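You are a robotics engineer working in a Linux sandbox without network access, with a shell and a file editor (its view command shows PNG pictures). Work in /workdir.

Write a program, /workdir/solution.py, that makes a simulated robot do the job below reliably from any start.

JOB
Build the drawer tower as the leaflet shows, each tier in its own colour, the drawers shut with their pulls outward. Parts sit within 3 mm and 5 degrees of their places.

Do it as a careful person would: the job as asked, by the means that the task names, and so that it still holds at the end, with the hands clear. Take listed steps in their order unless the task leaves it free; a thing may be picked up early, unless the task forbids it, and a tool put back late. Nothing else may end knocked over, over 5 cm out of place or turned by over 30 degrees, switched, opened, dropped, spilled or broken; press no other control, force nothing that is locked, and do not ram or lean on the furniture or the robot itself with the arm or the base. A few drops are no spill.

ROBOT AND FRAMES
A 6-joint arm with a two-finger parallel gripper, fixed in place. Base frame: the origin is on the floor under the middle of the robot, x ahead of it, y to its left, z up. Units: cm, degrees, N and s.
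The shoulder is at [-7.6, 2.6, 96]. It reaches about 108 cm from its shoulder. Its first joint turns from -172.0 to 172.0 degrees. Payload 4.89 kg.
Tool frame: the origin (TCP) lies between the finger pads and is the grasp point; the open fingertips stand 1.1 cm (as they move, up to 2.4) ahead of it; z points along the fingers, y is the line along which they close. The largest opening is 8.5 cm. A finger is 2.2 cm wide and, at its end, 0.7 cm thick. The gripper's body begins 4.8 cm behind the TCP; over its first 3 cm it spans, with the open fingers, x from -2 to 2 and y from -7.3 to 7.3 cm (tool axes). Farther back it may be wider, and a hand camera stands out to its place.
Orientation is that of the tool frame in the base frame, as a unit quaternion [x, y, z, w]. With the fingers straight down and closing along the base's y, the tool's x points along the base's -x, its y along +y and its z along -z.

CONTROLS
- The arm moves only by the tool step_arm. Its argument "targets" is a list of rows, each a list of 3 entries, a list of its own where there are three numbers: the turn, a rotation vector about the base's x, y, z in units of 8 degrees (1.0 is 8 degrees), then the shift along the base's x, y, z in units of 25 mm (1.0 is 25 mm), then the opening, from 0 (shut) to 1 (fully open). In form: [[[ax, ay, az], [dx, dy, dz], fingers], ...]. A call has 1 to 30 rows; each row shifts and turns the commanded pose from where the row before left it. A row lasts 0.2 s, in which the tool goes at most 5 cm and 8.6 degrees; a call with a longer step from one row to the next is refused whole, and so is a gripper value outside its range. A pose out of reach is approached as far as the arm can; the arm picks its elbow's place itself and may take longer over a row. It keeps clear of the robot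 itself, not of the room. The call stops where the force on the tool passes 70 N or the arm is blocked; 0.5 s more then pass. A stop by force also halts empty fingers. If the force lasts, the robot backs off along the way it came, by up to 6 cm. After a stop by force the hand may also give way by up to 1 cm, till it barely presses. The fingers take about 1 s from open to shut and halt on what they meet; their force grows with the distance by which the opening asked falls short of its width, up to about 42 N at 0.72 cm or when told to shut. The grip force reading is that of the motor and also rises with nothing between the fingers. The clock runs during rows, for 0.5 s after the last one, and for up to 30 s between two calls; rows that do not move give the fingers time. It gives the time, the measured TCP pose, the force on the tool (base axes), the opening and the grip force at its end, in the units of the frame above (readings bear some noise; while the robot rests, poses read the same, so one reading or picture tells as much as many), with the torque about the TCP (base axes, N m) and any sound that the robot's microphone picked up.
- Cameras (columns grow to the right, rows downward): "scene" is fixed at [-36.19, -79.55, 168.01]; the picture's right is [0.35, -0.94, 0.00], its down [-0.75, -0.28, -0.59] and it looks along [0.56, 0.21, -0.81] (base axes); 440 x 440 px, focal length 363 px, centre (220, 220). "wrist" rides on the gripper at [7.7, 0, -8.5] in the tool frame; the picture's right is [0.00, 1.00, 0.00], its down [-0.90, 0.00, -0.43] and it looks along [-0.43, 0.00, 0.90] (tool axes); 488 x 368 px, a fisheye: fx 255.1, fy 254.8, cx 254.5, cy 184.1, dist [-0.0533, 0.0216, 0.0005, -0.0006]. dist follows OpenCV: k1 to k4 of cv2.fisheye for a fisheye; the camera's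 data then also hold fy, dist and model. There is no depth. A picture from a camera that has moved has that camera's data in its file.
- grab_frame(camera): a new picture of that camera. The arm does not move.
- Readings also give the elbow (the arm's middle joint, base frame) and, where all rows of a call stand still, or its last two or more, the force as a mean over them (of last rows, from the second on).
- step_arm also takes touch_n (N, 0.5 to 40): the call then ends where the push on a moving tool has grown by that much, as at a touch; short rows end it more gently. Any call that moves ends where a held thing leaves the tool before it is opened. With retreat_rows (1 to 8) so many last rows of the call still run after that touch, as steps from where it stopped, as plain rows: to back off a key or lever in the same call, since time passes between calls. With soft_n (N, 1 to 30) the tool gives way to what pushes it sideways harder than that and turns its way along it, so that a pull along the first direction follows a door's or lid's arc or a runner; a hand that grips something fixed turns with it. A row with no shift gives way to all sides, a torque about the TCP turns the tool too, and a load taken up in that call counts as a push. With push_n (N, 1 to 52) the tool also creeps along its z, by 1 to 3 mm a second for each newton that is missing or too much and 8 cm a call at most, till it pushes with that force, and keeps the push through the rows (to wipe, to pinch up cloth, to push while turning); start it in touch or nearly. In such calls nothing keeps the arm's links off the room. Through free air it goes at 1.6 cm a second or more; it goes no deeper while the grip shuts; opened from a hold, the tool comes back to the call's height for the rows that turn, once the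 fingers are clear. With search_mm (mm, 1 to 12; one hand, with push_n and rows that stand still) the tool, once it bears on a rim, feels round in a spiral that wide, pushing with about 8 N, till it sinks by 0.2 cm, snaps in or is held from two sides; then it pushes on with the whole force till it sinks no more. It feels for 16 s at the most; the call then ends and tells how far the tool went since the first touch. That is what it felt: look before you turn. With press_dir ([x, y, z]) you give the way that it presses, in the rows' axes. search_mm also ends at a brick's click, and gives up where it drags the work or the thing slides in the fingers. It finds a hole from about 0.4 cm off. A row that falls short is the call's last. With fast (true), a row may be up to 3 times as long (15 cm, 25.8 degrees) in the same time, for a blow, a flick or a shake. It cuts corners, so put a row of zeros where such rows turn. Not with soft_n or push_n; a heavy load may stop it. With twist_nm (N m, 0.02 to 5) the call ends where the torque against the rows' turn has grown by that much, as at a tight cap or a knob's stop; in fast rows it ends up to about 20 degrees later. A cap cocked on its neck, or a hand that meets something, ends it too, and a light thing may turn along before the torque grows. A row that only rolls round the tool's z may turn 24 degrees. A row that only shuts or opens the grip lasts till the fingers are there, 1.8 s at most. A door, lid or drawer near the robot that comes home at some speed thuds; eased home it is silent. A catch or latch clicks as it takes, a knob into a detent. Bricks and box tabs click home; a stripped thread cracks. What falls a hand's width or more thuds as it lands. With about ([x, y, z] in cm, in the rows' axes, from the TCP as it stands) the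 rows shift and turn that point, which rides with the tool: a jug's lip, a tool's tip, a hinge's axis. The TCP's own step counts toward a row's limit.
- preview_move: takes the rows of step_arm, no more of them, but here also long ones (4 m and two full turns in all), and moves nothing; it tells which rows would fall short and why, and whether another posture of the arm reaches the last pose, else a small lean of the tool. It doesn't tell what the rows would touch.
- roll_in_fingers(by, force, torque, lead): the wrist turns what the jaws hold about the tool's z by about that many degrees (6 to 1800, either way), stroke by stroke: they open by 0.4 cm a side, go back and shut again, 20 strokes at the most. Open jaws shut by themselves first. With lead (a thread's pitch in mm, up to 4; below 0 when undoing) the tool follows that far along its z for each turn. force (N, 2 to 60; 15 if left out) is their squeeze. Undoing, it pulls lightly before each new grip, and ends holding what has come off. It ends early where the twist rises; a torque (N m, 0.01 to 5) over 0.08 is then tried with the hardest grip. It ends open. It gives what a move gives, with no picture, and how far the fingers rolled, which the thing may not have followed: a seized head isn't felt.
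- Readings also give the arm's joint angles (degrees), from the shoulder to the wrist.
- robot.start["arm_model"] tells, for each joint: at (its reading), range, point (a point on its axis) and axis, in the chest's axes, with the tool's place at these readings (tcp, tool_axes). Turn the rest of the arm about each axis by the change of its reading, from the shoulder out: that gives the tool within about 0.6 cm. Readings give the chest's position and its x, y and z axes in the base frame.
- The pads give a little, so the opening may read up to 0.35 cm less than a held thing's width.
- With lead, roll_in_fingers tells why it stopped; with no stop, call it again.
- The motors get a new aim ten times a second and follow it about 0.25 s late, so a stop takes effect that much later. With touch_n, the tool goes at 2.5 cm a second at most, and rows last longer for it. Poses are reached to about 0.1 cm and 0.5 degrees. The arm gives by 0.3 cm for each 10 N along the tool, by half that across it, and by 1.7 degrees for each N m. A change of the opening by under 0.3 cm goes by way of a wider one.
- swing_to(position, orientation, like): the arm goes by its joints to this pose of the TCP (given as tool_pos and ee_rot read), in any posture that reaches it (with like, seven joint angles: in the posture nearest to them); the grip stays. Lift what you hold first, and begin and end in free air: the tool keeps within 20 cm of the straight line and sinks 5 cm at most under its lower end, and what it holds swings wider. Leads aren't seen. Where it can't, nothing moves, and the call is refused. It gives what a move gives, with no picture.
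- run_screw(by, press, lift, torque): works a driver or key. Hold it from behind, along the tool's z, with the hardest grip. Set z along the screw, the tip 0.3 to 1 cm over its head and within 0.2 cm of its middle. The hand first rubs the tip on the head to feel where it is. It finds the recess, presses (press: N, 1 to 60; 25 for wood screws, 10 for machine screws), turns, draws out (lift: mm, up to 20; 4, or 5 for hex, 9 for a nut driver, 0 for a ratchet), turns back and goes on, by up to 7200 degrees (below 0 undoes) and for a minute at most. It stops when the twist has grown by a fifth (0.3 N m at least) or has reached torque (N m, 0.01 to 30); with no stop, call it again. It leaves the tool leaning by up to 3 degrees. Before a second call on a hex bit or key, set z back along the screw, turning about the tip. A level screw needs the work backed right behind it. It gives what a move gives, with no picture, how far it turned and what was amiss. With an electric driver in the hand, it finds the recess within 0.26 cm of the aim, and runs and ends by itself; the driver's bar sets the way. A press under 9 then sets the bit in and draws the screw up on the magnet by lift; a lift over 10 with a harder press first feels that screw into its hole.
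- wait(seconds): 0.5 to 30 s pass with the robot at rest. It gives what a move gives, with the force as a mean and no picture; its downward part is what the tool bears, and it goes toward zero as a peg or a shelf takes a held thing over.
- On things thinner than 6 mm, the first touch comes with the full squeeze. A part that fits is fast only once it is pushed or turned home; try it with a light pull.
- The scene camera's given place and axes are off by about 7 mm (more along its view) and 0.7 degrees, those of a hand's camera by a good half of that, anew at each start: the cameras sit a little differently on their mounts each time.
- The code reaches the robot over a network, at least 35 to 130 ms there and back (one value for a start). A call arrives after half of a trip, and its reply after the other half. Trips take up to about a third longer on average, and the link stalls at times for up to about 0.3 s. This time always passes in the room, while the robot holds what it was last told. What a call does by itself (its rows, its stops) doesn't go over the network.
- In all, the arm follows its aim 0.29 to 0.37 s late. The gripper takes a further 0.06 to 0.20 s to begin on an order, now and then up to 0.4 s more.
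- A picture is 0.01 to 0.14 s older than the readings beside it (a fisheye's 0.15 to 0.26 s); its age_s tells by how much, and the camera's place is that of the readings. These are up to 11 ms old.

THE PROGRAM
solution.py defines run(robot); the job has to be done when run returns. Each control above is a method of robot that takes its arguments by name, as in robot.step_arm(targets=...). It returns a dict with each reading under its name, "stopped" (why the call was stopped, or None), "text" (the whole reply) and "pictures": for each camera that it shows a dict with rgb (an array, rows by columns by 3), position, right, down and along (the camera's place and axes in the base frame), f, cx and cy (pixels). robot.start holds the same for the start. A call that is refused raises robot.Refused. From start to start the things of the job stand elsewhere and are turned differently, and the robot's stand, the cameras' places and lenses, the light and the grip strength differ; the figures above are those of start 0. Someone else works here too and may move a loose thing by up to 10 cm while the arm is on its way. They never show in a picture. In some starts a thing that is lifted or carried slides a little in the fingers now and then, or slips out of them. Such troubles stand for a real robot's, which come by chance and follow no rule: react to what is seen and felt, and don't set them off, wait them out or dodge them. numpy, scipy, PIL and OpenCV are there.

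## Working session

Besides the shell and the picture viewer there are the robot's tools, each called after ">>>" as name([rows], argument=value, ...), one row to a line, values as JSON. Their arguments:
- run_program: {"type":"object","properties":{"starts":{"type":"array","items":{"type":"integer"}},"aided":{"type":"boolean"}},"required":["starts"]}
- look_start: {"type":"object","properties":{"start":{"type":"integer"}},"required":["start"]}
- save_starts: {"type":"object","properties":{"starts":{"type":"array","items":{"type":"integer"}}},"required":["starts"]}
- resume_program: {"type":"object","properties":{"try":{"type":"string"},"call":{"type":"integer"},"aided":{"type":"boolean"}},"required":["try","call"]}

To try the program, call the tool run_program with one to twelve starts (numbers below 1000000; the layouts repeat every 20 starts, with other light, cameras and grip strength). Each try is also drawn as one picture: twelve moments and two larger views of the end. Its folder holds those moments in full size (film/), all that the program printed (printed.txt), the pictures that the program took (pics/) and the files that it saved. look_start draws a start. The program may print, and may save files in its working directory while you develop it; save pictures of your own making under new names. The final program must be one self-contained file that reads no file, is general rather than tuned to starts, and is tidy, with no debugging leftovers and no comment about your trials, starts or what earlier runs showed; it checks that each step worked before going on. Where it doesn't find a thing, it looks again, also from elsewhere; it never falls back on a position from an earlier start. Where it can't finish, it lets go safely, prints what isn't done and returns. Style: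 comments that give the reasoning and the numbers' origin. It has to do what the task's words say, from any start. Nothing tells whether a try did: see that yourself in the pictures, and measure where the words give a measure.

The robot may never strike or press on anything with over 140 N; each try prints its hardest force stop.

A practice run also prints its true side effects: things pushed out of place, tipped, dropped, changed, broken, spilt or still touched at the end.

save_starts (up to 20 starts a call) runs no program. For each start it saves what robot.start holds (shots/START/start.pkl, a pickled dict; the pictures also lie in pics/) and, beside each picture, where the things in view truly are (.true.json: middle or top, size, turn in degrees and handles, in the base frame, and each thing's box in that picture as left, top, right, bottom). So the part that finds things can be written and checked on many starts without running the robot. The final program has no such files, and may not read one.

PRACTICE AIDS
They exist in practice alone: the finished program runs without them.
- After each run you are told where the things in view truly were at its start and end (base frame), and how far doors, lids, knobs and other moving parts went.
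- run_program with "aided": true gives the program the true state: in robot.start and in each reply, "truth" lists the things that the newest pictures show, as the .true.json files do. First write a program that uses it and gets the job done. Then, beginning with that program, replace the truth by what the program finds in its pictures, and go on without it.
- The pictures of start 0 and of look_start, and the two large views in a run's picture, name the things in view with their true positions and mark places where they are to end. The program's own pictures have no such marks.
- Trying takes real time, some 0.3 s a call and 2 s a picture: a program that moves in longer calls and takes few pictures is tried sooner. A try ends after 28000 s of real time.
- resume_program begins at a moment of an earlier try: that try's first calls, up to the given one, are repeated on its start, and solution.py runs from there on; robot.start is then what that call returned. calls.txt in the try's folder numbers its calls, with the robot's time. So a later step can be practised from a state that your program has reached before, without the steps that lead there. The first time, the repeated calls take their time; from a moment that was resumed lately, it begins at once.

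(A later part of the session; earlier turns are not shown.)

```bash
cd /workdir && cat src/50_finding.py src/55_paths.py
```

```text
# ---------------------------------------------------------------------------
# Finding: pictures are laid flat onto level planes, where templates are slid over them.
# ---------------------------------------------------------------------------

class Chart:
    """Maps of colours and of edges, for any height, averaged over the views."""

    DIRECTIONS = 12

    def __init__(self, views, spots, margin, cell, hiders=()):
        """It covers the spots and `margin` around them. What the `hiders` hide is left out."""
        self.views, self.cell, self.hiders, self.layers = views, cell, hiders, {}
        spots = np.atleast_2d(spots)[:, :2]
        axes = [np.arange(a - margin, b + margin, cell) for a, b in zip(spots.min(0), spots.max(0))]
        self.xy = np.stack(np.meshgrid(*axes, indexing="ij"), -1)
        self.free = [view.uncovered() for view in views]

    def layer(self, z):
        """Keys are the colours' names, the numbers of the edges' directions, and "seen"."""
        if z not in self.layers:
            size, sums = self.xy.shape[:2], collections.defaultdict(float)
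            points = np.c_[self.xy.reshape(-1, 2), np.full(np.prod(size), z)]
            for view, free in zip(self.views, self.free):
                uv, inside = view.project(points)
                for part in self.hiders:
                    back, outline = inverse(part.pose), np.array([[part.shape.low - 0.4, part.shape.high + 0.4]])
                    inside &= ~ray_blocked(carry(back, view.camera[:3, 3]), carry(back, points), outline)
                uv = uv.reshape(*size, 2).astype(np.float32)
                seen = inside.reshape(size) * cv2.remap(free, uv, None, cv2.INTER_NEAREST)
                # A view counts less the farther off and the more aslant it is.
                rays = points - view.camera[:3, 3]
                weight = (seen * (30 * rays[:, 2] / (rays ** 2).sum(1)).reshape(size) ** 4).astype(np.float32)
                if weight.any():
                    sums["seen"] += weight
                    for key, value in self.features(view.colours(uv)):
                        sums[key] += weight * value
            total = sums.pop("seen", np.zeros(size, np.float32))
            self.layers[z] = collections.defaultdict(lambda: 0 * total, seen=total)
            self.layers[z].update({key: value / (total + 1e-6) for key, value in sums.items()})
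        return self.layers[z]

    def features(self, flat):
        for colour, mask in colour_masks(flat).items():
            yield colour, cv2.blur(mask.astype(np.float32), (3, 3))
        gx, gy = (cv2.Sobel(flat, -1, *order, scale=1 / 8) for order in ((0, 1), (1, 0)))
        cosine, sine = (cv2.GaussianBlur(part.sum(2), (0, 0), 0.8) for part in (gx * gx - gy * gy, 2 * gx * gy))
        for i in range(self.DIRECTIONS):
            angle = 2 * np.pi * i / self.DIRECTIONS
            across = np.maximum(0, -float(np.cos(angle)) * cosine - float(np.sin(angle)) * sine)
            strength = across / (across + 0.02 ** 2)
            # Only edges within some 20 degrees of this direction count.
            yield i, strength * (across / (np.hypot(cosine, sine) + 1e-9)) ** 2

    def places(self, template, yaws, count):
        """The best places (score, pose) for a template of rows (x, y, z, colour or direction, weight)."""
        xy = np.array([row[:2] for row in template])
        margin = int(np.linalg.norm(xy, axis=1).max() / self.cell) + 2
        padded, size, peaks = {}, self.xy.shape[:2], []
        for yaw in yaws:
            score = np.zeros(size, np.float32)
            offsets = np.round(xy @ turn(z=yaw)[:2, :2].T / self.cell).astype(int) + margin
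            for (i, j), (_, _, z, feature, weight) in zip(offsets, template):
                if not isinstance(feature, str):
                    feature = round((feature + yaw) * self.DIRECTIONS / 180) % self.DIRECTIONS
                key = round(z), feature, weight
                if key not in padded:
                    padded[key] = np.pad(np.float32(weight) * self.layer(round(z))[feature], margin)
                score += padded[key][i:i + size[0], j:j + size[1]]
            cells = np.argwhere((score == cv2.dilate(score, np.ones((7, 7)))) & (score > 0.6 * score.max()))
            peaks += [(score[i, j], *self.xy[i, j], yaw) for i, j in cells]
        best = []
        for score, x, y, yaw in sorted(peaks, reverse=True):
            if all(np.hypot(x - b[1], y - b[2]) > 1.6 or abs(wrap(yaw - b[3])) > 25 for b in best):
                best.append((score, x, y, yaw))
                if len(best) == count:
                    break
        return [(score, shift(x, y) @ turn(z=yaw)) for score, x, y, yaw in best]


# The leaflet is an A3 sheet that leans back by 30 degrees. These are its coloured pictures and
# some blank spots, in cm to the right of and up from the middle of its lower edge.
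LEAFLET_MARKS = {
    "blue": [(10, 4.5), (14.5, 3), (9, 7), (-4, 6), (-16, 4.7), (-8, 14), (8, 13.5), (16, 13.5), (0, 13.3)],
    "pink": [(14.2, 6.2), (-4, 2.3), (-2.8, 7.7), (-13, 8.5), (-16, 1.8), (-16, 11), (-8, 11), (0, 11), (8, 11),
             (16, 11), (-16, 21), (-8, 20.3), (0, 20.5), (8, 20), (16.5, 19.8)],
    "white": [(3, 5), (-9.5, 5), (18.5, 4), (12, 28.5), (-12, 2), (4, 12), (-4, 13), (12, 12), (-4, 19), (4, 19)]}


def find_leaflet(views, hub):
    """The leaflet, or None unless at least half of its marks are seen."""
    template = [(a, b * 0.5, TABLE + b * 0.866, colour, 1 / 34)
                for colour, marks in LEAFLET_MARKS.items() for a, b in marks]
    chart = Chart(views, hub, 130, 0.8)
    share, pose = chart.places(template, range(-180, 180, 3), 1)[0]
    return Part("leaflet", "white", shift(z=TABLE) @ pose @ turn(x=-30)) if share > 0.5 else None


def resting(kind, attitude):
    """The pose of a part in this attitude, with its middle over the origin, between table and tray."""
    shape = SHAPES[kind]
    middle, lowest = carry(attitude, shape.middle), carry(attitude, shape.corners)[:, 2].min()
    return shift(-middle[0], -middle[1], TABLE + TRAY / 2 - lowest) @ attitude


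def template_of(part):
    """The level edges and the coloured spots that the part shows from above."""
    shape, rows = part.shape, []
    eye = carry(inverse(part.pose), part.middle + [0, 0, 200])
    points, along = carry(part.pose, shape.points), shape.along @ part.pose[:3, :3].T
    keep = (shape.outer & (np.abs(along[:, 2]) < 0.1) & (shape.outward @ part.pose[2, :3] > 0)
            & ~ray_blocked(eye, shape.points + 0.02 * shape.outward, shape.boxes))
    for point, way in zip(points[keep], along[keep]):
        if all(length(point - row[:3]) > 0.9 for row in rows):
            rows.append((*point, np.degrees(np.arctan2(way[1], way[0]))))
    spots = carry(part.pose, shape.spots[~ray_blocked(eye, shape.spots, shape.boxes)])
    colour = part.colour
    if colour == "white":       # in shade it is as grey as the trays, so only faces in full light count
        spots, colour = spots[box_distance(carry(inverse(part.pose), spots - [0, 0, 0.04]), shape.boxes) < 0], "bright"
    spots = spots[spots[:, 2] > TABLE + 0.45]
    spots = spots[::len(spots) // 24 + 1]
    # The few edges across a long part tell more than the many along it.
    counts = collections.Counter(round(row[3]) % 180 for row in rows)
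    weights = np.array([counts[round(row[3]) % 180] ** -0.6 for row in rows])
    return ([(*row, 0.6 * weight / weights.sum()) for row, weight in zip(rows, weights)]
            + [(*spot, colour, 0.4 / len(spots)) for spot in spots])


def overlap(a, b):
    """How deep two parts would reach into each other's outlines."""
    return -min((box_distance(carry(inverse(q.pose) @ p.pose, p.shape.balls[:, :3]),
                              np.array([[q.shape.low, q.shape.high]])) - p.shape.balls[:, 3]).min()
                for p, q in ((a, b), (b, a)))


def shown(part, view, others=()):
    """The share of the part that the view should show."""
    return view.visible(carry(part.pose, part.shape.balls[::3, :3]), others).mean()


def nearest_views(part, views, count):
    """The views that show most of the part, and largest."""
    return sorted(views, key=lambda view: shown(part, view) / length(part.middle - view.camera[:3, 3]))[-count:]


def underside(part):
    """Height of the surface on which the part stands."""
    return carry(part.pose, part.shape.corners)[:, 2].min() - {"base": FEET, "side": 0.1}.get(part.kind, 0)


def levelled(part, level=None):
    """The part's pose with its underside at this level, or else on the table or a tray, whichever is nearer."""
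    height = underside(part) - TABLE
    return shift(z=(TRAY * (height > TRAY / 2) if level is None else level) - height) @ part.pose


BORNE_OUT = 0.62    # parts in their true places score 0.75 to 0.98


def judge(part, views, others):
    """How well the pictures bear out the part in its place, from 0 to 1."""
    return support([part], views, others) * min(1, colour_share(part, views, others) / 0.7)


def face_about(part, views, others):
    """Only a pull or a low wall tells front from back, so weigh both ways, over all views so far."""
    if part.kind not in ALIKE:
        twin = part.at(part.pose @ turn(z=180))
        # An edge that is seen speaks for a pose about as much as a missing one against it.
        part.facing += np.subtract(tally([part], views, others), tally([twin], views, others)) @ [1, -0.45]
        if part.facing < 0:
            part.pose, part.facing = twin.pose, -part.facing


def likely_places(kind, colour, chart, attitudes=(np.eye(4),)):
    """Poses at which the chart looks like such a part, best first."""
    guesses, turns = [], 360 // len(ALIKE.get(kind, [0]))
    for attitude in attitudes:
        model = Part(kind, colour, resting(kind, attitude))
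        yaws = range(0, 360 if tilt_of(attitude) else turns, 5)
        guesses += [(score, pose @ model.pose) for score, pose in chart.places(template_of(model), yaws, 40)]
    return [pose for _, pose in sorted(guesses, key=lambda guess: -guess[0])]


def settled(guess, views, others):
    """The guess fitted to the views, on the table or on a tray, whichever they bear out better."""
    racked = guess.kind in RACKED and tilt_of(guess.pose) < 20      # the racks stand on a tray
    tries = [guess.at(levelled(guess, level)) for level in ((TRAY,) if racked else (0, TRAY))]
    for part in tries:      # the chart may take a thin part's lower edge for its upper one
        fit([part], views, others, resting_frame(part), (1, 1, 0.02, 1e-3, 1e-3, 6),
            (1.3 if racked else 0.7, 0.7, 0, 0, 0, 4), (3, 2, 2))
    return max(tries, key=lambda part: support([part], views, others))


def confirm(kind, colour, count, poses, views, others):
    """Fit the first few guesses that lie clear of the `others`; returns up to `count` true parts."""
    guesses = (Part(kind, colour, pose) for pose in poses)
    guesses = (part for part in guesses if all(overlap(part, other) < 0.6 for other in others))
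    scored, found = [], []
    for guess in itertools.islice(guesses, 3 + 3 * count):
        near = nearest_views(guess, views, 4)
        part = settled(guess, near, others)
        if judge(part, near, others) > 0.4:     # from nearer by, a second fit may get it right
            part = max(part, settled(part, near, others), key=lambda part: support([part], near, others))
            face_about(part, nearest_views(part, views, 6), others)
            scored.append((judge(part, near, others), part))
    for score, part in sorted(scored, key=lambda pair: -pair[0]):
        if score > BORNE_OUT and len(found) < count and all(overlap(part, other) < 0.3 for other in found):
            found.append(part)
    return found


def bare_spots(views, around, reach, things, vacated):
    """A test for points: do they lie on bare table, or where one of the `vacated` parts stands or stood?"""
    chart = Chart(views, around, reach, 0.5, things)
    layer = chart.layer(TABLE)
    bare = (layer["bright"] > 0.85) & (np.max([layer[i] for i in range(chart.DIRECTIONS)], 0) < 0.5)
    for part in vacated:
        beyond = 1.5 if underside(part) < TABLE + TRAY / 2 else 0.5     # its shadow, but not a tray's rim
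        cells = carry(inverse(part.pose), np.dstack([chart.xy, np.full(bare.shape, part.middle[2])]).reshape(-1, 3))
        bare |= box_distance(cells, np.array([[part.shape.low, part.shape.high]])).reshape(bare.shape) < beyond
    bare = np.pad(cv2.morphologyEx(bare.astype(np.uint8), cv2.MORPH_CLOSE, np.ones((3, 3)))[1:-1, 1:-1], 1)
    inside = cv2.distanceTransform(bare, cv2.DIST_L2, 5) * chart.cell

    def depth(points):
        index = np.round((points[..., :2] - chart.xy[0, 0]) / chart.cell).astype(int).clip(0, np.array(bare.shape) - 1)
        return inside[index[..., 0], index[..., 1]]
    return depth
# ---------------------------------------------------------------------------
# Keeping clear.
# ---------------------------------------------------------------------------

def clearance(balls, parts, enough=3.0):
    """The least distance of the balls from the parts, told exactly only below `enough`."""
    least = enough
    low, high = (balls[:, :3] - balls[:, 3:]).min(0), (balls[:, :3] + balls[:, 3:]).max(0)
    for part in parts:
        corners = carry(part.pose, part.shape.corners)
        if max((corners.min(0) - high).max(), (low - corners.max(0)).max()) > least:
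            continue
        local = carry(inverse(part.pose), balls[:, :3])
        near = box_distance(local, np.array([[part.shape.low, part.shape.high]])) - balls[:, 3] < least
        if near.any():
            least = min(least, (box_distance(local[near], part.shape.boxes) - balls[near, 3]).min())
    return least


class Paths:
    """Plans the hand's ways among the things that are known to stand on the table."""

    SHELF = 133.0       # a wall shelf with a lamp hangs over the table's back, from 133.5 up ...
    SHELF_FROM = 70.0   # ... and from 71 cm off the robot's hub on
    CRUISE = TABLE + 7.5    # clear of any loose part, wherever it may have been put

    def __init__(self, kinematics):
        self.kinematics = kinematics

    def room(self, tool, gap, things, load=None, joints=None, enough=3.0):
        """How far the arm, the hand and its load (balls in the tool frame) stay from everything."""
        joints = self.kinematics.joints(tool) if joints is None else joints
        if joints is None:
            return -np.inf
        links = self.kinematics.link_balls(joints)
        outward = np.linalg.norm(links[:, :2] - self.kinematics.hub[:2], axis=1)
        shelf = (np.maximum(self.SHELF_FROM - outward, self.SHELF - links[:, 2]) - links[:, 3]).min()
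        hand = carry_balls(tool, hand_balls(round(gap, 1)))
        least = min(enough, shelf, (hand[:, 2] - hand[:, 3]).min() - TABLE, (links[:, 2] - links[:, 3]).min() - TABLE - 6)
        least = clearance(hand, things, clearance(links, things, least))
        return least if load is None else clearance(carry_balls(tool, load), things, least)

    def lowest(self, tool, gap, load):
        balls = carry_balls(tool, np.vstack([hand_balls(round(gap, 1)), np.zeros((0, 4)) if load is None else load]))
        return (balls[:, 2] - balls[:, 3]).min()

    def straight(self, begin, end, stride=1.5):
        count = int(length(between(begin, end)[:3]) / stride) + 1
        return [blend(begin, end, (i + 1) / count) for i in range(count)]

    def legs(self, begin, joints, end, gap, things, load=None):
        """Up, across by the joints, and down: the lowest such way that is clear. None if there is none.

        Far out the arm is stretched or under the shelf, so there it also draws back as it rises.
        """
        def clear(poses, margin):
            return all(self.room(pose, gap, things, load, enough=margin) >= margin for pose in poses)

        def exits(pose, known=None):
            margin = min(0.5, self.room(pose, gap, things, load, known) - 0.1)
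            inward = -turn(z=self.kinematics.polar(pose[:3, 3])[1])[:3, 0]
            for rise, back in itertools.product((0, 2, 4, 7, 10, 14, 19), (0, 8, 18)):
                top = shift(*(inward * back + [0, 0, rise])) @ pose
                q = known if known is not None and rise + back == 0 else self.kinematics.joints(top)
                if q is not None and self.lowest(top, gap, load) >= self.CRUISE and self.room(top, gap, things, load, q, 1.0) >= 1.0:
                    line = self.straight(pose, top) if rise + back else []
                    if clear(line, margin):
                        yield rise + 1.5 * back, line, q

        pairs = sorted(itertools.product(exits(begin, joints), list(exits(end))), key=lambda p: p[0][0] + p[1][0])
        for (_, up, first), (_, down, last) in pairs:
            # At arm's length, a degree of the first joints is about 1.5 cm; the last one moves little.
            count = int((np.abs(last - first) * [1, 1, 1, 0.4, 0.4, 0.25]).max() / 1.2) + 2
            shares = np.linspace(0, 1, count + 1)[1:]
            path = [first + (last - first) * share for share in shares]
            # The arm lags and sways in mid-way, so it gets more room there.
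            margins = np.minimum(2.0, 0.9 + 0.4 * count * np.minimum(shares, 1 - shares))
            order = np.argsort(np.arange(count) % 5, kind="stable")
            if all(self.room(self.kinematics.tool(path[i]), gap, things, load, path[i], margins[i]) >= margins[i]
                   for i in order):
                across = [self.kinematics.tool(q) for q in path]
                return [leg for leg in (up, across, [*down[-2::-1], end] if down else []) if leg]
        return None
```

```bash
cd /workdir && cat src/60_arm.py src/65_grips.py dev/hook.py dev/e10.py res.sh dev/lib.py dev/ov.py
```

```text
# ---------------------------------------------------------------------------
# Moving the arm.
# ---------------------------------------------------------------------------

class Arm:
    """Keeps the commanded pose (the rows are relative to it) and the last readings."""

    def __init__(self, robot):
        self.robot, self.kinematics, self.mount = robot, Kinematics(robot.start), np.eye(4)
        self.opening, self.offset = min(WIDEST, robot.start["finger_gap"]), np.zeros(3)
        self.holding = 0.0      # the width of what the fingers hold
        self.read(robot.start)
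        self.aim = self.pose

    def read(self, reply):
        self.reply, self.gap = reply, reply["finger_gap"]
        self.stopped = reply["stopped"] or ("is out of reach" if "out of reach" in reply["text"] else None)
        self.pose = shift(*(reply["tool_pos"] + self.offset))
        self.pose[:3, :3] = Rotation.from_quat(reply["ee_rot"]).as_matrix()
        self.joints = np.delete(reply["joint angles"], 2)
        self.force = np.array(reply.get("mean force") or reply["force"])
        if self.stopped:
            self.aim = self.pose
        if reply.get("sound"): log("  SOUND", reply["sound"])
        if self.holding and (self.gap < self.holding / 2 or "left the tool" in (self.stopped or "")):
            self.holding = 0.0
            log("  LOST", self.pose[:3, 3], self.gap, self.stopped)
            raise Trouble("a part slipped out of the fingers")

    def follow(self, poses, rest=0, **options):
        """One row to each pose, then `rest` rows standing still. False if the touch asked for ended them."""
        poses = [*poses, *[poses[-1] if poses else self.aim] * rest]
        for first in range(0, len(poses), 30):
            rows = []
            for pose in poses[first:first + 30]:
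                step, self.aim = between(self.aim, pose), pose
                rows.append([list(step[3:] / 8), list(step[:3] / 2.5), self.opening / WIDEST])
            self.read(self.robot.step_arm(targets=rows, **options))
            if self.stopped and "as much as was asked" not in self.stopped:
                raise Trouble(f"the arm {self.stopped}")
            if self.stopped:
                return False
        return True

    def line(self, goal, stride=3.0, rest=0, **options):
        """Straight to the goal, `stride` cm a row at most."""
        step = between(self.aim, goal)
        count = max(1, int(np.ceil(max(length(step[:3]) / stride, length(step[3:]) / 7))))
        return self.follow([blend(self.aim, goal, (i + 1) / count) for i in range(count)], rest, **options)

    def along(self, legs, rest=0):
        """Follow legs of closely spaced poses, speeding up and slowing down gently on each."""
        rows = [self.aim]
        for leg in legs:
            path = [rows[-1], *leg]
            steps = np.array([between(a, b) for a, b in zip(path, path[1:])])
            cost = np.maximum(np.linalg.norm(steps[:, :3], axis=1) / 4.2, np.linalg.norm(steps[:, 3:], axis=1) / 7.5)
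            marks = np.r_[0, np.cumsum(cost + 1e-9)]
            pace = np.r_[0.3, 0.7, np.ones(max(0, int(np.ceil(marks[-1] - 2)))), 0.7, 0.3]
            index = np.interp(np.cumsum(pace) / pace.sum() * marks[-1], marks, range(len(path)))
            low = np.minimum(index.astype(int), len(path) - 2)
            rows += [blend(path[i], path[i + 1], at - i) for i, at in zip(low, index)]
        return self.follow(rows[1:], rest)

    def settle(self, goal, within=0.05, upright=0.25):
        """The joints stick and slip by about 1 mm, so correct by the readings until the tool is there."""
        for _ in range(6):
            error = between(self.pose, goal)
            if length(error[:2]) < within and abs(error[2]) < upright and length(error[3:]) < 0.3:
                return
            self.line(nudged(self.aim, 0.8 * error), rest=1)

    def set_fingers(self, gap):
        self.opening, self.holding = float(np.clip(gap, 0, WIDEST)), 0.0
        self.follow([], 1)

    def look(self):
        picture = self.robot.grab_frame(camera="wrist")["pictures"]["wrist"]
        return View(picture, self.mount, self.pose, self.gap)

    def agree_with_camera(self, views):
        """The tool's readings are some 0.4 mm off the camera's; views with different headings tell how."""
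        slopes = np.vstack([np.c_[view.tool[:2, :3], np.eye(2)] for view in views])
        gaps = np.concatenate([view.given[:2, 3] - view.tool[:2, 3] for view in views])
        self.offset[:2] = np.linalg.lstsq(slopes, gaps, rcond=None)[0][3:].clip(-0.15, 0.15)

    def overview(self):
        return View(self.robot.grab_frame(camera="scene")["pictures"]["scene"], np.eye(4))

    def unfold(self, bearing):
        """If the arm starts bent over backward, bring it in short swings into the posture of Kinematics.

        First the upper arm is raised with the hand hanging down, so that the hand stays high and near.
        """
        if self.joints[1] > -45:
            return
        goal = self.kinematics.joints(shift(*self.kinematics.spot(50, bearing, 106)) @ pointing(bearing))
        begin, raised = self.joints, np.r_[self.joints[0], -30, self.joints[2], self.joints[2] - 30, self.joints[4:]]
        turned = np.r_[goal[0], raised[1:4], goal[4:]]
        for q in [*np.linspace(begin, raised, 4)[1:], *np.linspace(raised, turned, 5)[1:], *np.linspace(turned, goal, 3)[1:]]:
            pose = self.kinematics.tool(q)
            try:
                self.read(self.robot.swing_to(position=list(pose[:3, 3]), like=list(np.insert(q, 2, 0)),
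                                              orientation=list(Rotation.from_matrix(pose[:3, :3]).as_quat())))
                self.aim = self.pose
            except self.robot.Refused:
                continue        # the next pose may be within a swing's limits
# ---------------------------------------------------------------------------
# Where the parts belong, and where they can be held.
# ---------------------------------------------------------------------------

def floor_of(tier):
    """Height above the table of the surface on which tier 0, 1, 2 or the top's load (3) stands."""
    return FEET + tier * TIER + PLATE


DRAWER_Y = -0.15    # shut, as the leaflet's view from above shows it: 1 mm short of the back wall
SMALL_X = 3.1       # midway between the deck's middle rib and a side

WIDE_PLACE = shift(0, DRAWER_Y, floor_of(0))

# The leaflet's steps 1 to 11: kind, colour and place in the tower's frame.
STEPS = [
    ("base", "pink", shift(z=FEET)),
    *[("side", "pink", shift(x, 0, floor_of(0))) for x in (-SIDE_X, SIDE_X)],
    ("wide drawer", "pink", WIDE_PLACE),
    *[("divider", "yellow", shift(x, DRAWER_Y, floor_of(0) + 0.28)) for x in (-GROOVE_X, GROOVE_X)],
    ("deck", "white", shift(z=FEET + TIER)),
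    *[("side", "white", shift(x, 0, floor_of(1))) for x in (-SIDE_X, SIDE_X)],
    ("deck", "blue", shift(z=FEET + 2 * TIER)),
    *[("side", "blue", shift(x, 0, floor_of(2))) for x in (-SIDE_X, SIDE_X)],
    ("top", "blue", shift(z=FEET + 3 * TIER)),
    *[("small drawer", colour, shift(x, DRAWER_Y, floor_of(tier)))
      for tier, colour in ((1, "white"), (2, "blue")) for x in (-SMALL_X, SMALL_X)],
    ("cup", "pink", shift(3.265, 2.09, floor_of(3))),
]

# For each kind: the lowest point that the fingertips may reach (x, y, z), the axis along which the
# fingers close, the width between them, and a cost for being off balance.
BACK_WALL = [(x, 4.815, 2.9, "y", 0.37, abs(x) / 2) for x in (0, -3, 3)]
HOLDS = {
    "base": BACK_WALL,
    "deck": BACK_WALL,
    "top": [(0.86, 1.25, 0.9, "x", 0.34, 0), (0.86, -1.85, 0.9, "x", 0.34, 0.3), (2.9, -0.29, 0.9, "y", 0.34, 0.8),
            (-1.3, 4.455, 0.9, "y", 0.31, 2), (-1.3, -4.455, 0.9, "y", 0.31, 2)],
    "side": [(0, 0, 2.3, "x", 0.87, 0)],
    "divider": [(0, 0, 2.3, "x", 0.3, 0)],
    "wide drawer": [(0, -4.54, 2.87, "y", 0.25, 0), (-3.9, -4.54, 2.0, "y", 0.25, 2), (3.9, -4.54, 2.0, "y", 0.25, 2),
                    (0, 4.54, 2.0, "y", 0.25, 0), (-5.84, 0, 2.0, "x", 0.25, 1), (5.84, 0, 2.0, "x", 0.25, 1)],
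    "small drawer": [(0, y, 1.3, "x", 5.8, abs(y) / 6) for y in (0, -3.2, 3.2)]
                    + [(0, 4.54, 2.0, "y", 0.25, 2), (0, -4.54, 2.87, "y", 0.25, 2.5),
                       (-2.755, 0, 2.0, "x", 0.25, 1.5), (2.755, 0, 2.0, "x", 0.25, 1.5)],
    "cup": [(0, 0, 3.2, axis, 4.2, 0) for axis in "xy"],
}

PEEP = 5.0      # gap through which the camera sees a part between the fingers
LET_GO = 1.0    # how much wider than a part the fingers open to leave it
# How far a part must rise to be out of its rack, and how far it sinks into its place in the tower.
LIFT = {"side": 6.5, "divider": 4.5, "base": 3, "deck": 3, "top": 3, "wide drawer": 3, "small drawer": 3, "cup": 3}
LEAD_IN = {"side": 0.7, "divider": 3.87, "deck": 0.7, "top": 0.7, "wide drawer": 4.6, "cup": 1.6}


class Grip:
    """The tool's pose in a part's frame, with the fingers' gap when holding and when passing it."""

    def __init__(self, hold, heading, lean):
        x, y, z, _, self.width, cost = hold
        self.cost = cost + abs(lean) / 10
        self.open = min(WIDEST, self.width + 1.6)
        corner = 1.1 * abs(np.sin(np.radians(lean)))       # a leaning fingertip's corner dips
        # The tips move ahead as they close, so the shut fingers decide.
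        self.tool = shift(x, y, z + corner) @ pointing(heading, lean) @ shift(z=-tip_ahead(self.width))


def grips_of(part):
    """All grips, best first. The hand leans only about the line along which the fingers close."""
    return sorted((Grip(hold, (90 if hold[3] == "x" else 0) + side, lean)
                   for hold in HOLDS[part.kind] for side in (0, 180) for lean in range(-50, 51, 10)),
                  key=lambda grip: grip.cost)


import pickle, os, time as _time
np.set_printoptions(precision=2,suppress=True,linewidth=170)
_look=Builder.look; _n=[0]
def _l(self):
    v=_look(self); _n[0]+=1
    pickle.dump((v.lens,v.tool,self.arm.gap,self.arm.mount.copy(),[(p.kind,p.colour,p.pose) for p in self.things()+([self.held] if self.held else [])]),open('v%03d.pk'%_n[0],'wb')); v.id=_n[0]
    return v
Builder.look=_l
class Counted:
    def __init__(s,r,n=0): s.r=r; s.n=n; s.start=r.start; s.Refused=r.Refused
    def __getattr__(s,k):
        f=getattr(s.r,k)
        def g(**a):
            s.n+=1; return f(**a)
        return g
class _P(pickle.Pickler):
    def persistent_id(s,o):
        if isinstance(o,Counted): return 'robot'
        if isinstance(o,Shape): return [k for k,v in SHAPES.items() if v is o][0]
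        if isinstance(o,type) and o.__name__ in globals() and globals()[o.__name__] is o: return 'class '+o.__name__
        if isinstance(o,np.ndarray) and o.dtype==np.float32 and o.ndim==3: return 'image'
def save_state(b,name):
    _P(open(name,'wb')).dump((b,_n[0],b.robot.n))
def load_state(name,robot):
    r=Counted(robot)
    class U(pickle.Unpickler):
        def persistent_load(s,k):
            return r if k=='robot' else None if k=='image' else globals()[k[6:]] if k.startswith('class ') else SHAPES[k]
    b,_n[0],r.n=U(open(name,'rb')).load()
    for v in b.views: v.image=View(v.lens,v.mount).image
    return b
RESUME=None
def run(robot):
    if RESUME: b=load_state(RESUME,robot)
    else:
        b=Builder(Counted(robot)); b.take_stock()
    arm=b.arm; fails=0; last=-1
    try:
        while len(b.built)<len(STEPS):
            i=len(b.built)
            if i!=last: save_state(b,'s%02d.st'%i); last=i; fails=0
            log('STEP',i,STEPS[i][:2],arm.reply['time'],'call',b.robot.n)
            try: b.add(*STEPS[i])
            except Trouble as t:
                log('TROUBLE',t,'call',b.robot.n); print(i,'trouble:',t); fails+=1
                if not arm.holding: b.held=None
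                save_state(b,'t%02d%d.st'%(i,fails))
                if b.held or fails==3: raise
                b.look_around(arm.pose[:3,3])
    except Trouble as t:
        print('GAVE UP',t)
#!/bin/sh
# ./res.sh RUN STEP [dev file]: build for resuming; prints the call number
cd /workdir; d=$(ls -d runs/$1_*); f=${3:-dev/e10.py}
sed "s#^RESUME=None#RESUME='/workdir/$d/s$2.st'#" $f > /tmp/r.py; ./build.sh dev/hook.py /tmp/r.py; echo $d; grep "^STEP $(expr $2 + 0) " $d/log.txt | head -1
import os; os.environ['OMP_NUM_THREADS']='1'; os.environ['OPENBLAS_NUM_THREADS']='1'
import pickle,glob,json,time,sys
for _f in sorted(glob.glob('/workdir/src/*.py')): exec(compile(open(_f).read(),_f,'exec'))
np.set_printoptions(precision=2,suppress=True,linewidth=170)
def tp(r):
    T=shift(*r['tool_pos']); T[:3,:3]=Rotation.from_quat(r['ee_rot']).as_matrix(); return T
def loadv(f,mount=None):
    d=pickle.load(open(f,'rb'))
    if isinstance(d,dict): v=View(d['pictures']['wrist'],np.eye(4) if mount is None else mount,tp(d))
    else: v=View(d[0],d[3] if mount is None else mount,d[1],d[2])
    v.id=f[-6:-3]; v.name=f.split('/')[-1].split('.')[0]; return v
def ray(v,u,w):
    c=v.lens; K=np.array([[c['f'],0,c['cx']],[0,c['fy'],c['cy']],[0,0,1]])
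    x=cv2.fisheye.undistortPoints(np.array([[[u,w]]],float),K,np.array(c['dist']))[0,0]; r=v.camera[:3,:3]@[x[0],x[1],1]; return v.camera[:3,3],r/length(r)
def tri(rs):
    A=sum(np.eye(3)-np.outer(r,r) for o,r in rs); b=sum((np.eye(3)-np.outer(r,r))@o for o,r in rs); return np.linalg.solve(A,b)
def overlay(v,parts,sc=2,others=(),hand=False):
    im=cv2.resize(v.lens['rgb'][...,::-1],None,fx=sc,fy=sc,interpolation=cv2.INTER_CUBIC)
    for p in parts:
        e=Edges(v,[p],[q for q in [*parts,*others] if q is not p])
        if e.count:
            way,w=e.residuals(2)
            for u,ww in zip(e.uv,w/e.weight.clip(.01)): cv2.circle(im,tuple(np.round(((u+.5)*sc-.5)*16).astype(int)),12,(0,255,0) if ww>.5 else (0,200,255),-1,cv2.LINE_AA,4)
    if hand:
        for lo,hi in v.hand-[[[-.12],[.12]]]:
            uv,ok=v.project(carry(v.tool,np.array(list(itertools.product(*zip(lo,hi))))))
            cv2.polylines(im,[cv2.convexHull((uv*sc).astype(np.int32))],True,(0,0,255),1)
    cv2.putText(im,getattr(v,'name',''),(3,14),0,.5,(0,255,255),1)
    return im
def grid(ims,cols,out='/workdir/v/a.png'):
    ims=list(ims)
    while len(ims)%cols: ims.append(np.zeros_like(ims[0]))
    cv2.imwrite(out,np.vstack([np.hstack(ims[i:i+cols]) for i in range(0,len(ims),cols)]))
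# python dev/ov.py RUN ids... [-s scale] [-c cols] [-n no overlay]
exec(open('/workdir/dev/lib.py').read())
a=sys.argv[1:]; r=a.pop(0).split(':'); d=glob.glob('/workdir/runs/%s_start%s'%(r[0],r[1] if r[1:] else '*'))[0]; sc=2; cols=2; plain=False; crop=None; ids=[]
while a:
    k=a.pop(0)
    if k=='-s': sc=float(a.pop(0))
    elif k=='-c': cols=int(a.pop(0))
    elif k=='-n': plain=True
    elif k=='-k': crop=[int(x) for x in a.pop(0).split(',')]
    else: ids.append(int(k))
ims=[]
for i in ids:
    f='%s/v%03d.pk'%(d,i); v=loadv(f); ps=[Part(*p) for p in pickle.load(open(f,'rb'))[4] if p[0]!='leaflet']
    im=overlay(v,[] if plain else ps,sc)
    if crop: im=im[int(crop[1]*sc):int(crop[3]*sc),int(crop[0]*sc):int(crop[2]*sc)]
    ims.append(im)
grid(ims,cols)
```

```bash
cd /workdir && sed -n 1,260p src/70_job.py
```

```text
# ---------------------------------------------------------------------------
# The job.
# ---------------------------------------------------------------------------

def log(*a):
    print(*a, file=open("log.txt", "a"))


class Builder:
    def __init__(self, robot):
        self.robot, self.arm = robot, Arm(robot)
        self.kinematics, self.paths = self.arm.kinematics, Paths(self.arm.kinematics)
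        self.leaflet, self.loose, self.built = None, [], []
        self.held = self.in_hand = None
        self.views, self.vacated = [], []

    # --- Getting about ---

    def things(self, *but):
        return [part for part in [self.leaflet, *self.loose, *self.built] if part not in but]

    @property
    def tower(self):
        return self.built[0].pose @ shift(z=-FEET)

    def load(self):
        return None if self.held is None else carry_balls(self.in_hand, self.held.shape.balls)

    def way_to(self, goal):
        return self.paths.legs(self.arm.pose, self.arm.joints, goal, self.arm.gap, self.things(), self.load())

    def go(self, goal, legs=None):
        arm = self.arm
        legs = legs or self.way_to(goal)
        if legs is None:
            raise Trouble("there is no clear way for the arm")
        if length(between(arm.aim, arm.pose)[:3]) > 0.6:
            arm.aim = arm.pose
        # Down among the parts, one may stand where it is not known, so the last stretch is felt for.
        guarded = len(legs) > 1 and self.paths.lowest(goal, arm.gap, self.load()) < self.paths.CRUISE
        arm.along(legs[:-1] if guarded else legs, rest=0 if guarded else 2)
        if guarded and not arm.line(goal, 0.5, rest=1, touch_n=8):
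            raise Trouble("the hand met something on its way")

    def look(self):
        self.views.append(self.arm.look())
        if self.held is not None:
            self.held.pose = self.arm.pose @ self.in_hand
        return self.views[-1]

    def look_at(self, spot, distance, turns, lean=0):
        """A picture of the spot, from the first of these headings (from straight out) that can be had."""
        bearing = self.kinematics.polar(spot)[1]
        for more, heading in itertools.product((0, 15, -15, 30, -30), turns):
            # The picture is clear of the fingers round a ray that is 11 degrees off the tool's z.
            camera = shift(*spot) @ pointing(bearing + heading, lean + more) @ turn(y=-11) @ shift(z=-distance)
            goal = camera @ turn(y=11) @ shift(-7.7, 0, 8.5)
            if self.paths.room(goal, self.arm.gap if self.held else WIDEST, self.things(), self.load()) > 1.5:
                legs = self.way_to(goal)
                if legs:
                    self.go(goal, legs)
                    if not self.held and self.arm.opening < WIDEST:
                        self.arm.set_fingers(WIDEST)
                    return [self.look()]
        return []

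    def face_tower(self, height, aside=0):
        """A picture of the tower's front at this height."""
        spot = carry(self.tower, [0, -3, height])
        heading = wrap(yaw_of(self.tower) + 90 - self.kinematics.polar(spot)[1]) + aside
        views = self.look_at(spot, 31 if self.held else 26, [heading, 0.5 * heading, 0], 30)
        if not views:
            raise Trouble("the tower's front cannot be looked at")
        return views

    # --- Taking stock ---

    def sweep(self, rings):
        """Pictures along arcs round the hub; the kit is laid out to both sides of the leaflet."""
        middle, views = self.kinematics.polar(self.leaflet.middle)[1], []
        for radius, height, lean, bearings in rings:
            for bearing in bearings:
                for less in (0, 4, 8, 12):      # the first joint may not get that far
                    goal = shift(*self.kinematics.spot(radius, middle + bearing + less, height))
                    goal = goal @ pointing(middle + bearing, lean)
                    legs = self.way_to(goal) if self.paths.room(goal, WIDEST, self.things()) > 2 else None
                    if legs:
                        self.go(goal, legs)
                        views.append(self.look())
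                        break
        return views

    def whole_chart(self, views, cell):
        middle = self.kinematics.polar(self.leaflet.middle)[1]
        return Chart(views, [self.kinematics.spot(r, middle + b, 0) for r in (35, 110) for b in range(-55, 50, 5)], 2, cell)

    def missing(self, kind, colour, count):
        return count - sum((part.kind, part.colour) == (kind, colour) for part in self.things())

    def find_missing(self, chart, kit):
        for kind, colour, count in kit:
            # Sides hide each other and look like a tray's rim, so try the rack's next slots first.
            for source in ("rack", "rack", "chart", "rack"):
                if not self.missing(kind, colour, count):
                    break
                if source == "chart":
                    poses = likely_places(kind, colour, chart)
                else:
                    poses = [part.pose @ shift(x) for part in self.loose for x in (-RACK_PITCH, RACK_PITCH)
                             if part.kind == kind == "side"]
                self.loose += confirm(kind, colour, self.missing(kind, colour, count), poses, chart.views, self.things())

    def calibrate_camera(self, views):
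        """Seeing the same parts from all sides shows how the camera really sits on the hand."""
        calibrate(self.loose, views, (6, 5, 4, 3, 2), 2)
        target = min(self.loose, key=lambda part: abs(self.kinematics.polar(part.middle)[0] - 60))
        close = [view for distance, heading, lean in ((22, 0, 15), (27, -110, 0), (20, -60, -10), (20, 60, -10), (27, 110, 0))
                 for view in self.look_at(target.middle, distance, [heading, 0.7 * heading], lean)]
        calibrate(self.loose, views + close, (5, 4, 3, 2), 2)
        # The camera's height shows least well. But most of these parts lie on a tray, which ties it down.
        rise = TABLE + TRAY - np.median([underside(part) for part in self.loose if part.kind != "base"])
        self.arm.mount[:3, 3] += rise * views[0].given[2, :3]
        for part in self.loose:
            part.pose = levelled(part.at(shift(z=rise) @ part.pose))
        calibrate(self.loose, views + close, (5, 4, 3, 2, 2), 1e-3)
        self.arm.agree_with_camera(views + close)
        log("mount", untwist(self.arm.mount), rise, self.arm.offset)
        return close

    def review(self, views):
        """Forget the loose parts that these fresh views should show but do not; returns them."""
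        gone = []
        for part in self.loose:
            showing = [view for view in views if shown(part, view, self.things(part)) > 0.6
                       and length(part.middle - view.camera[:3, 3]) < 40]
            if showing and not self.refit(part, showing[-2:]):
                gone.append(part)
        self.loose = [part for part in self.loose if part not in gone]
        return gone

    def look_around(self, spot):
        """Take stock anew near this spot; a part may have been moved by up to 10 cm."""
        spot = np.r_[spot[:2], TABLE + 2]
        views = [view for turns in ([-50, -25], [0], [50, 25]) for view in self.look_at(spot, 31, turns)]
        self.review(views)
        self.find_missing(Chart(views, spot, 22, 0.3), KIT)

    def take_stock(self):
        self.leaflet = find_leaflet([View(self.robot.start["pictures"]["scene"], np.eye(4))], self.kinematics.hub)
        if self.leaflet is None:
            raise Trouble("the leaflet was not found")
        self.arm.unfold(self.kinematics.polar(self.leaflet.middle)[1])
        views = self.sweep([(52, 103, 0, (30, 8, -14, -36)), (74, 97, 12, (-36, -14, 8, 30))])
        self.find_missing(self.whole_chart(views, 0.5), KIT[:5])
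        for part in self.review(self.calibrate_camera(views)):
            self.look_around(part.middle)
        self.find_missing(self.whole_chart(self.views, 0.35), KIT)
        self.survey, self.surveyed = self.views[:], [part.at(part.pose) for part in self.things()]
        log("missing", [k for k in KIT if self.missing(*k)])

    # --- Choosing grips and places ---

    def free_line(self, pose, way, gap, things, margin=0.15):
        """Is there room for the hand at the pose and on the straight way from it?"""
        return all(self.paths.room(shift(*way * share) @ pose, gap, things, enough=margin) >= margin
                   for share in np.linspace(0, 1, int(length(way) / 1.2) + 2))

    def hover_over(self, part, grip):
        """The pose from which the part is looked at last: the fingertips are 3.5 cm above it."""
        grasp = part.pose @ grip.tool
        top = carry(part.pose, part.shape.corners)[:, 2].max()
        return shift(z=top + 3.5 - carry(grasp, [0, 0, tip_ahead(grip.width)])[2]) @ grasp

    def can_take(self, part, grip, things):
        grasp = part.pose @ grip.tool
        if self.kinematics.joints(grasp) is None:
            return False
        hover = self.hover_over(part, grip)
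        return (self.paths.room(hover, max(grip.open, PEEP), things) > 1.0
                and self.free_line(grasp, hover[:3, 3] - grasp[:3, 3], grip.open, things, margin=0.3)
                and self.paths.room(grasp, grip.open, [part]) > 0.1)

    def can_lower(self, part, grip, goal, things):
        return self.free_line(goal @ grip.tool, np.array([0, 0, 6.0]), grip.width + LET_GO, things)

    def left_out(self, grip, goal, things):
        """How far a drawer must still stand out when the hand lets go; None if it would tip out then."""
        for out in (2.8, 3.3, 3.8):
            if self.free_line(goal @ shift(y=-out) @ grip.tool, -8 * goal[:3, 1], grip.width + LET_GO, things, 0.3):
                return out
        return None

    def can_build(self, part, grip, goal, things):
        if part.kind == "small drawer":     # held across its front end, with the camera looking at the tower
            return (grip.width > 5 and grip.tool[1, 0] < 0 and grip.tool[1, 3] < -2
                    and self.left_out(grip, goal, things) is not None)
        return self.can_lower(part, grip, goal, things)

    def plan(self, parts, goal, can_put, but=()):
        """The best of the parts with a grip that serves both to take it and to put it at the goal."""
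        options = [(grip.cost + self.kinematics.polar(part.middle)[0] / 100, part, grip)
                   for part in parts for grip in grips_of(part)]
        for _, part, grip in sorted(options, key=lambda option: option[0]):
            things = self.things(part, *but)
            ways = [way for way in (goal @ turn(z=yaw) for yaw in ALIKE.get(part.kind, [0]))
                    if self.kinematics.joints(way @ grip.tool) is not None and can_put(part, grip, way, things)]
            if ways and self.can_take(part, grip, things):
                # The wrist nearest to its middle has the camera on the robot's side.
                return part, grip, min(ways, key=lambda way: abs(self.kinematics.joints(way @ grip.tool)[5]))
        return None

    def open_places(self, part, cost_of):
        """Poses in which the part would stand on a bare surface, clear of everything, cheapest first."""
        others, middle = self.things(part), self.kinematics.polar(self.leaflet.middle)[1]
        depth = bare_spots(self.survey, self.kinematics.spot(65, middle, 0), 50, self.surveyed, [*self.vacated, part])
        low, high = part.shape.low, part.shape.high
        outline = np.array([(x, y, 0) for x in np.linspace(low[0], high[0], 8) for y in np.linspace(low[1], high[1], 6)])
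        places = []
        for radius, bearing, askew in itertools.product(range(48, 86, 2), np.arange(-42, 42, 1.5) + middle, range(-45, 46, 15)):
            pose = shift(*self.kinematics.spot(radius, bearing, TABLE)) @ turn(z=bearing - 90 + askew)
            margin = depth(carry(pose, outline)).min()
            if margin > 0.4:
                places.append((cost_of(pose) + abs(radius - 63) / 4 + abs(askew) / 12 - min(margin, 3) * 1.5, pose))
        for cost, pose in sorted(places, key=lambda pair: pair[0]):
            balls = carry_balls(pose, part.shape.balls)
            if clearance(balls, others) > 1.5 and clearance(balls, [self.leaflet], 10) >= 10:
                log("place", len(places), round(cost, 1), np.round(self.kinematics.polar(pose[:3, 3])), round(yaw_of(pose)))
                yield shift(z=TABLE - underside(part.at(pose))) @ pose

    # --- Measuring ---

    def refit(self, part, views):
        """Measure a resting part anew. False if it is no longer there."""
        trial, others = part.at(part.pose), self.things(part)
        fit([trial], views, others, resting_frame(trial), (0.5, 0.5, 0.02, 1e-3, 1e-3, 3), (0.6, 0.6, 0, 0, 0, 3))
        trial.facing = part.facing
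        face_about(trial, views, others)
        score = judge(trial, views, others)
        log("  refit", views[-1].id, part, round(score, 2), round(trial.facing, 1), between(part.pose, trial.pose))
        if score > BORNE_OUT:
            part.pose, part.facing = trial.pose, trial.facing
        return score > BORNE_OUT

    def measure_held(self, view):
        """Between the pads a part can slide in their plane and pivot, and little else."""
        frame = self.arm.pose @ shift(z=tip_ahead(self.grip.width) - 1)
        if track([self.held], [view], self.things(), frame, (0.07, 0.08, 0.03, 0.4, 0.2, 0.4),
                 (0.5, 0.08, 0.5, 1, 5, 1), (0.8, 0, 0.8, 0, 8, 0)) < 0.35:
            raise Trouble(f"the {self.held} is not seen in the fingers")
        self.in_hand = inverse(self.arm.pose) @ self.held.pose

    def measure_built(self, parts, riders, views):
        """Fit built parts as one; the riders are moved along with them."""
        before = parts[0].pose
        others = self.things(*parts) + ([self.held] if self.held else [])
        if track(parts, views, others, before, (0.1, 0.1, 1e-3, 1e-3, 1e-3, 0.4),
                 (0.5, 0.5, 1e-3, 1e-3, 1e-3, 3), (0.6, 0.6, 0, 0, 0, 3)) < 0.5:
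            raise Trouble(f"the {parts[0]} is not seen where it was built")
        for part in riders:
            if part not in parts:
```

```bash
cd /workdir && sed -n 260,500p src/70_job.py
```

```text
            if part not in parts:
                part.pose = parts[0].pose @ inverse(before) @ part.pose

    def measure_tower(self, place, views):
        """Only the plates and sides of the place's own tier count: each joint has a little play."""
        floor = self.tower[2, 3] + FEET + (place[2, 3] - 0.5) // TIER * TIER
        self.measure_built([part for part in self.built if part.kind in ("base", "deck", "top", "side")
                            and -0.3 < part.pose[2, 3] - floor < TIER + 0.3], self.built, views)

    def datum(self, kind, place, views=None):
        """The tower's frame as the parts show it on which this one is seated."""
        if views:
            self.measure_tower(place, views)
        if kind != "divider":
            return self.tower
        inside = [part for part in self.built if part.kind in ("wide drawer", "divider")]
        if views:
            self.measure_built(inside, [], views)
        return inside[0].pose @ inverse(WIDE_PLACE)

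    # --- Handling ---

    def pick(self, part, grip):
        arm = self.arm
        arm.set_fingers(max(grip.open, PEEP))
        self.go(self.hover_over(part, grip))
        expected = part.pose
        if not self.refit(part, [self.look()]) or abs(between(expected, part.pose)[5]) > 10:
            raise Trouble(f"the {part} does not stand as it was last seen")
        arm.set_fingers(grip.open)
        above = shift(z=-2.5) @ self.hover_over(part, grip)
        arm.line(above, rest=1)
        arm.settle(above, within=0.1)
        way = between(arm.pose, part.pose @ grip.tool)[2]
        if not arm.line(shift(z=way) @ arm.aim, stride=0.5, rest=1, touch_n=5):
            arm.line(shift(z=5) @ arm.aim)
            raise Trouble(f"the fingers met something on their way down to the {part}")
        # The fingers centre the part and square it to themselves; in their own plane it stays as it was.
        off = untwist(inverse(arm.pose) @ part.pose @ grip.tool)
        self.in_hand = twist(off * (1, 0, 1, 0, 1, 0)) @ inverse(grip.tool)
        arm.set_fingers(0)
        arm.follow([], 2)
        log("  gripped", arm.gap, arm.reply["finger_force"], arm.force, off)
        if abs(arm.gap - grip.width) > min(0.4, grip.width / 2):
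            arm.set_fingers(grip.open)
            raise Trouble(f"the fingers did not close on the {part}")
        self.loose.remove(part)
        self.vacated.append(part.at(part.pose))
        self.held, self.grip, arm.holding = part, grip, grip.width
        arm.line(shift(z=LIFT[part.kind]) @ arm.aim, stride=1.0, rest=2)
        log("  lifted", arm.gap, arm.force, arm.stopped)
        self.measure_held(self.look())

    def release(self):
        arm, part = self.arm, self.held
        part.pose = arm.pose @ self.in_hand
        arm.set_fingers(self.grip.width + LET_GO)
        arm.follow([], 1)
        self.held = None
        return part

    def rise_from(self, part):
        """Straight up out of the part, to where it can be seen between the fingers."""
        arm = self.arm
        arm.line(shift(z=between(arm.pose, self.hover_over(part, self.grip))[2] + 1) @ arm.aim, stride=1.0)
        arm.set_fingers(WIDEST if self.paths.room(arm.pose, WIDEST, self.things()) > 0.8 else arm.opening)
        arm.follow([], 1)
        return self.look()

    def lower(self, depth, force):
        """Down by up to this much, till the push has grown by `force`; then ease off again."""
        arm = self.arm
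        touched = not arm.line(shift(z=-depth) @ arm.aim, stride=0.2 if depth < 2.5 else 0.35, touch_n=force)
        return touched

    def set_down(self, goal):
        """Put the held part on the table or a tray, by feel."""
        self.go(shift(z=TRAY + 0.7) @ goal @ inverse(self.in_hand))
        self.lower(TRAY + 1.2, 2.5)
        part = self.release()
        height = underside(part) - TABLE
        part.pose = shift(*part.pose[:2, 3], goal[2, 3] + (TRAY if height > TRAY / 2 else 0)) @ turn(z=yaw_of(part.pose))
        self.loose.append(part)
        if not self.refit(part, [self.rise_from(part)]):
            raise Trouble(f"the {part} does not stand where it was put")

    def sight(self, place):
        """Bring the held part near its place and measure both in one picture, so that the camera's errors cancel."""
        kind = self.held.kind
        # A side would come within 1 mm of the back wall, so it keeps outboard while it is below its top.
        outboard = shift(0.6 * np.sign(place[0, 3]) if kind == "side" else 0)
        over = shift(z=LEAD_IN[kind] + 1.2) @ self.datum(kind, place) @ outboard @ place @ inverse(self.in_hand)
        # A plate would hide the tower, so it is held to the side that is away from the camera.
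        hovers = [shift(*over[:2, 0] * -back, 1.5) @ over for back in (9, 6) if kind in ("deck", "top")]
        self.go(next((hover for hover in hovers if self.way_to(hover)), over))
        view = self.look()
        self.measure_held(view)
        datum = self.datum(kind, place, [view])
        if hovers:
            self.arm.line(shift(z=LEAD_IN[kind] + 1.2) @ datum @ place @ inverse(self.in_hand), stride=2.0)
        return datum

    def feel_in(self, goal):
        """Lower the held part to this pose. If it meets something on the way, raise it again and say False."""
        arm, kind = self.arm, self.held.kind
        # The wide drawer comes down 7 mm ahead of the back wall, and is slid back just above the floor.
        back = 0.7 * goal[:3, 1] * (kind == "wide drawer")
        ready = shift(*-back) @ shift(z=LEAD_IN[kind] + 0.3) @ goal @ inverse(self.in_hand)
        arm.line(ready, stride=0.5, rest=1)
        arm.settle(ready)
        if not back.any():
            self.lower(LEAD_IN[kind] + 0.9, 4)
        elif not self.lower(LEAD_IN[kind] - 0.3, 2):
            arm.line(shift(*back) @ arm.aim, stride=0.15, rest=1, touch_n=2)
            self.lower(1.2, 3)
        error = untwist(inverse(goal) @ arm.pose @ self.in_hand)
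        log("  seat", error, arm.gap)
        if error[2] < min(0.8, LEAD_IN[kind] / 2):
            return True
        arm.line(shift(z=between(arm.pose, ready)[2] + 0.5) @ arm.aim, stride=0.5, rest=2)
        self.measure_held(self.look())
        return False

    def seat(self, place):
        """Put the held part into its place in the tower. The tabs' chamfers catch an error of 1.5 mm,
        so where it does not go in, places that far around are tried."""
        for radius, angles in ((0.15, (0, 180, 90, 270)), (0.2, (45, 225, 135, 315)), (0.32, range(0, 360, 45))):
            datum = self.sight(place)
            for aside in [(0, 0), *[radius * turn(z=angle)[:2, 0] for angle in angles]]:
                if self.feel_in(datum @ shift(*aside) @ place):
                    part = self.release()
                    part.pose = datum @ place
                    self.built.append(part)
                    return self.check_built(part, place, [self.rise_from(part)])
        raise Trouble(f"the {self.held} does not go into its place")

    def check_built(self, part, place, views):
        datum = self.datum(part.kind, place, views)
        trial = part.at(datum @ place)
        fit([trial], views, self.things(part), trial.pose, (0.3, 0.3, 0.1, 1, 1, 2), (0.3, 0.6, 0, 0, 0, 1.5))
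        error = untwist(inverse(datum @ place) @ trial.pose)
        log("  check", views[0].id, part, round(support([trial], views, self.things(part)), 2), error)
        if "drawer" in part.kind:
            part.pose = datum @ place @ twist(error * (1, 1, 0, 0, 0, 1))

    def slide_in(self, place):
        """Put the held drawer most of the way into its opening, and let go."""
        arm, grip = self.arm, self.grip
        out = self.left_out(grip, self.tower @ place, self.things())

        def tool_for(way_out):      # 0.22 cm up is midway between floor and ceiling
            return self.tower @ place @ shift(0, -way_out, 0.22) @ inverse(self.in_hand)

        # Right before the tower the hand hides it, so it is measured from farther off.
        self.measure_tower(place, self.face_tower(place[2, 3] + 2))
        self.go(tool_for(11))
        self.measure_held(self.look())
        arm.line(tool_for(10), stride=0.5, rest=1)
        arm.settle(tool_for(10), upright=0.06)
        log("  settled", between(tool_for(10), arm.pose))
        way = self.tower[:3, 1]
        for depth, stride in ((1.6, 0.15), (10 - out - 1.6, 0.4)):
            done = arm.line(shift(*way * depth) @ arm.aim, stride=stride, touch_n=2.5)
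            log("  slid", done, untwist(inverse(self.tower @ place) @ arm.pose @ self.in_hand), arm.force)
            if not done:
                raise Trouble(f"the {self.held} caught on the tower")
        arm.line(shift(z=-0.15) @ arm.aim)
        part = self.release()
        part.pose = self.tower @ place @ shift(y=-out)
        self.built.append(part)
        arm.line(shift(*way * -4.5) @ arm.aim, stride=1.0)
        self.shut(part, place)

    def shut(self, drawer, place):
        """Push on the drawer's pull with the shut fingers until it is home."""
        arm = self.arm
        out = -untwist(inverse(self.tower @ place) @ drawer.pose)[1]
        # The front edge of the fingertips passes 0.4 cm under the pull, which ends 5.97 cm from the middle.
        home = self.tower @ place @ shift(0, -5.97 + 0.1, 1.88) @ pointing(90, 15) @ shift(1.1, 0, -tip_ahead(0))
        way = self.tower[:3, 1]
        arm.set_fingers(0)
        arm.line(shift(*way * -(out + 1.2)) @ home, stride=1.5, rest=1)
        near = shift(*way * -0.6) @ home
        arm.line(near, stride=0.4, rest=1, touch_n=3)
        log("  pushed", arm.stopped, untwist(inverse(home) @ arm.pose), arm.force)
        arm.line(shift(*way * (between(arm.pose, home)[:3] @ way)) @ arm.aim, stride=0.1, rest=1, touch_n=2)
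        log("  pushed", (arm.stopped or "")[:30], between(home, arm.pose)[:3] @ way, arm.force)
        arm.line(shift(*way * -3) @ arm.aim, stride=1.0)
        drawer.pose = self.tower @ place
        self.check_built(drawer, place, self.face_tower(place[2, 3] + 2))

    # --- The steps ---

    def site_base(self, base):
        """Stand the base where it faces the robot, as far as may be from the parts that come last."""
        late = np.array([part.middle for part in self.loose if part.kind in ("small drawer", "cup")])

        def crowding(pose):
            return np.maximum(0, 24 - np.linalg.norm(late - pose[:3, 3], axis=1)).sum() / 4

        for site in itertools.islice(self.open_places(base, crowding), 40):
            plan = self.plan([base], site, self.can_lower)
            if plan:
                self.pick(*plan[:2])
                self.set_down(site)
                self.loose.remove(base)
                self.built.append(base)
                return
        raise Trouble("there is no free place for the base")

    def restage(self, parts, goal):
        """No grip serves both ends, so first stand the part in the open, turned to suit."""
        for spot in itertools.islice(self.open_places(parts[0], lambda pose: -min(25, length(pose[:2, 3] - goal[:2, 3])) / 2), 60):
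            if self.plan([parts[0].at(spot)], goal, self.can_build, but=parts[:1]):
                plan = self.plan(parts, spot, self.can_lower)
                if plan:
                    self.pick(*plan[:2])
                    return self.set_down(plan[2])
        raise Trouble(f"the {parts[0]} cannot be reached")

    def add(self, kind, colour, place):
        parts = [part for part in self.loose if (part.kind, part.colour) == (kind, colour)]
        if not parts:
            raise Trouble(f"no {colour} {kind} was found")
        if kind == "base":
            return self.site_base(parts[0])
        goal = self.datum(kind, place) @ place
        plan = self.plan(parts, goal, self.can_build)
        if plan is None:
            self.restage(parts, goal)
            return
        part, grip, way = plan
        log("plan", part, round(grip.cost, 1), self.kinematics.joints(part.pose @ grip.tool), self.kinematics.joints(way @ grip.tool))
        self.pick(part, grip)
        (self.slide_in if kind == "small drawer" else self.seat)(place @ inverse(goal) @ way)
```

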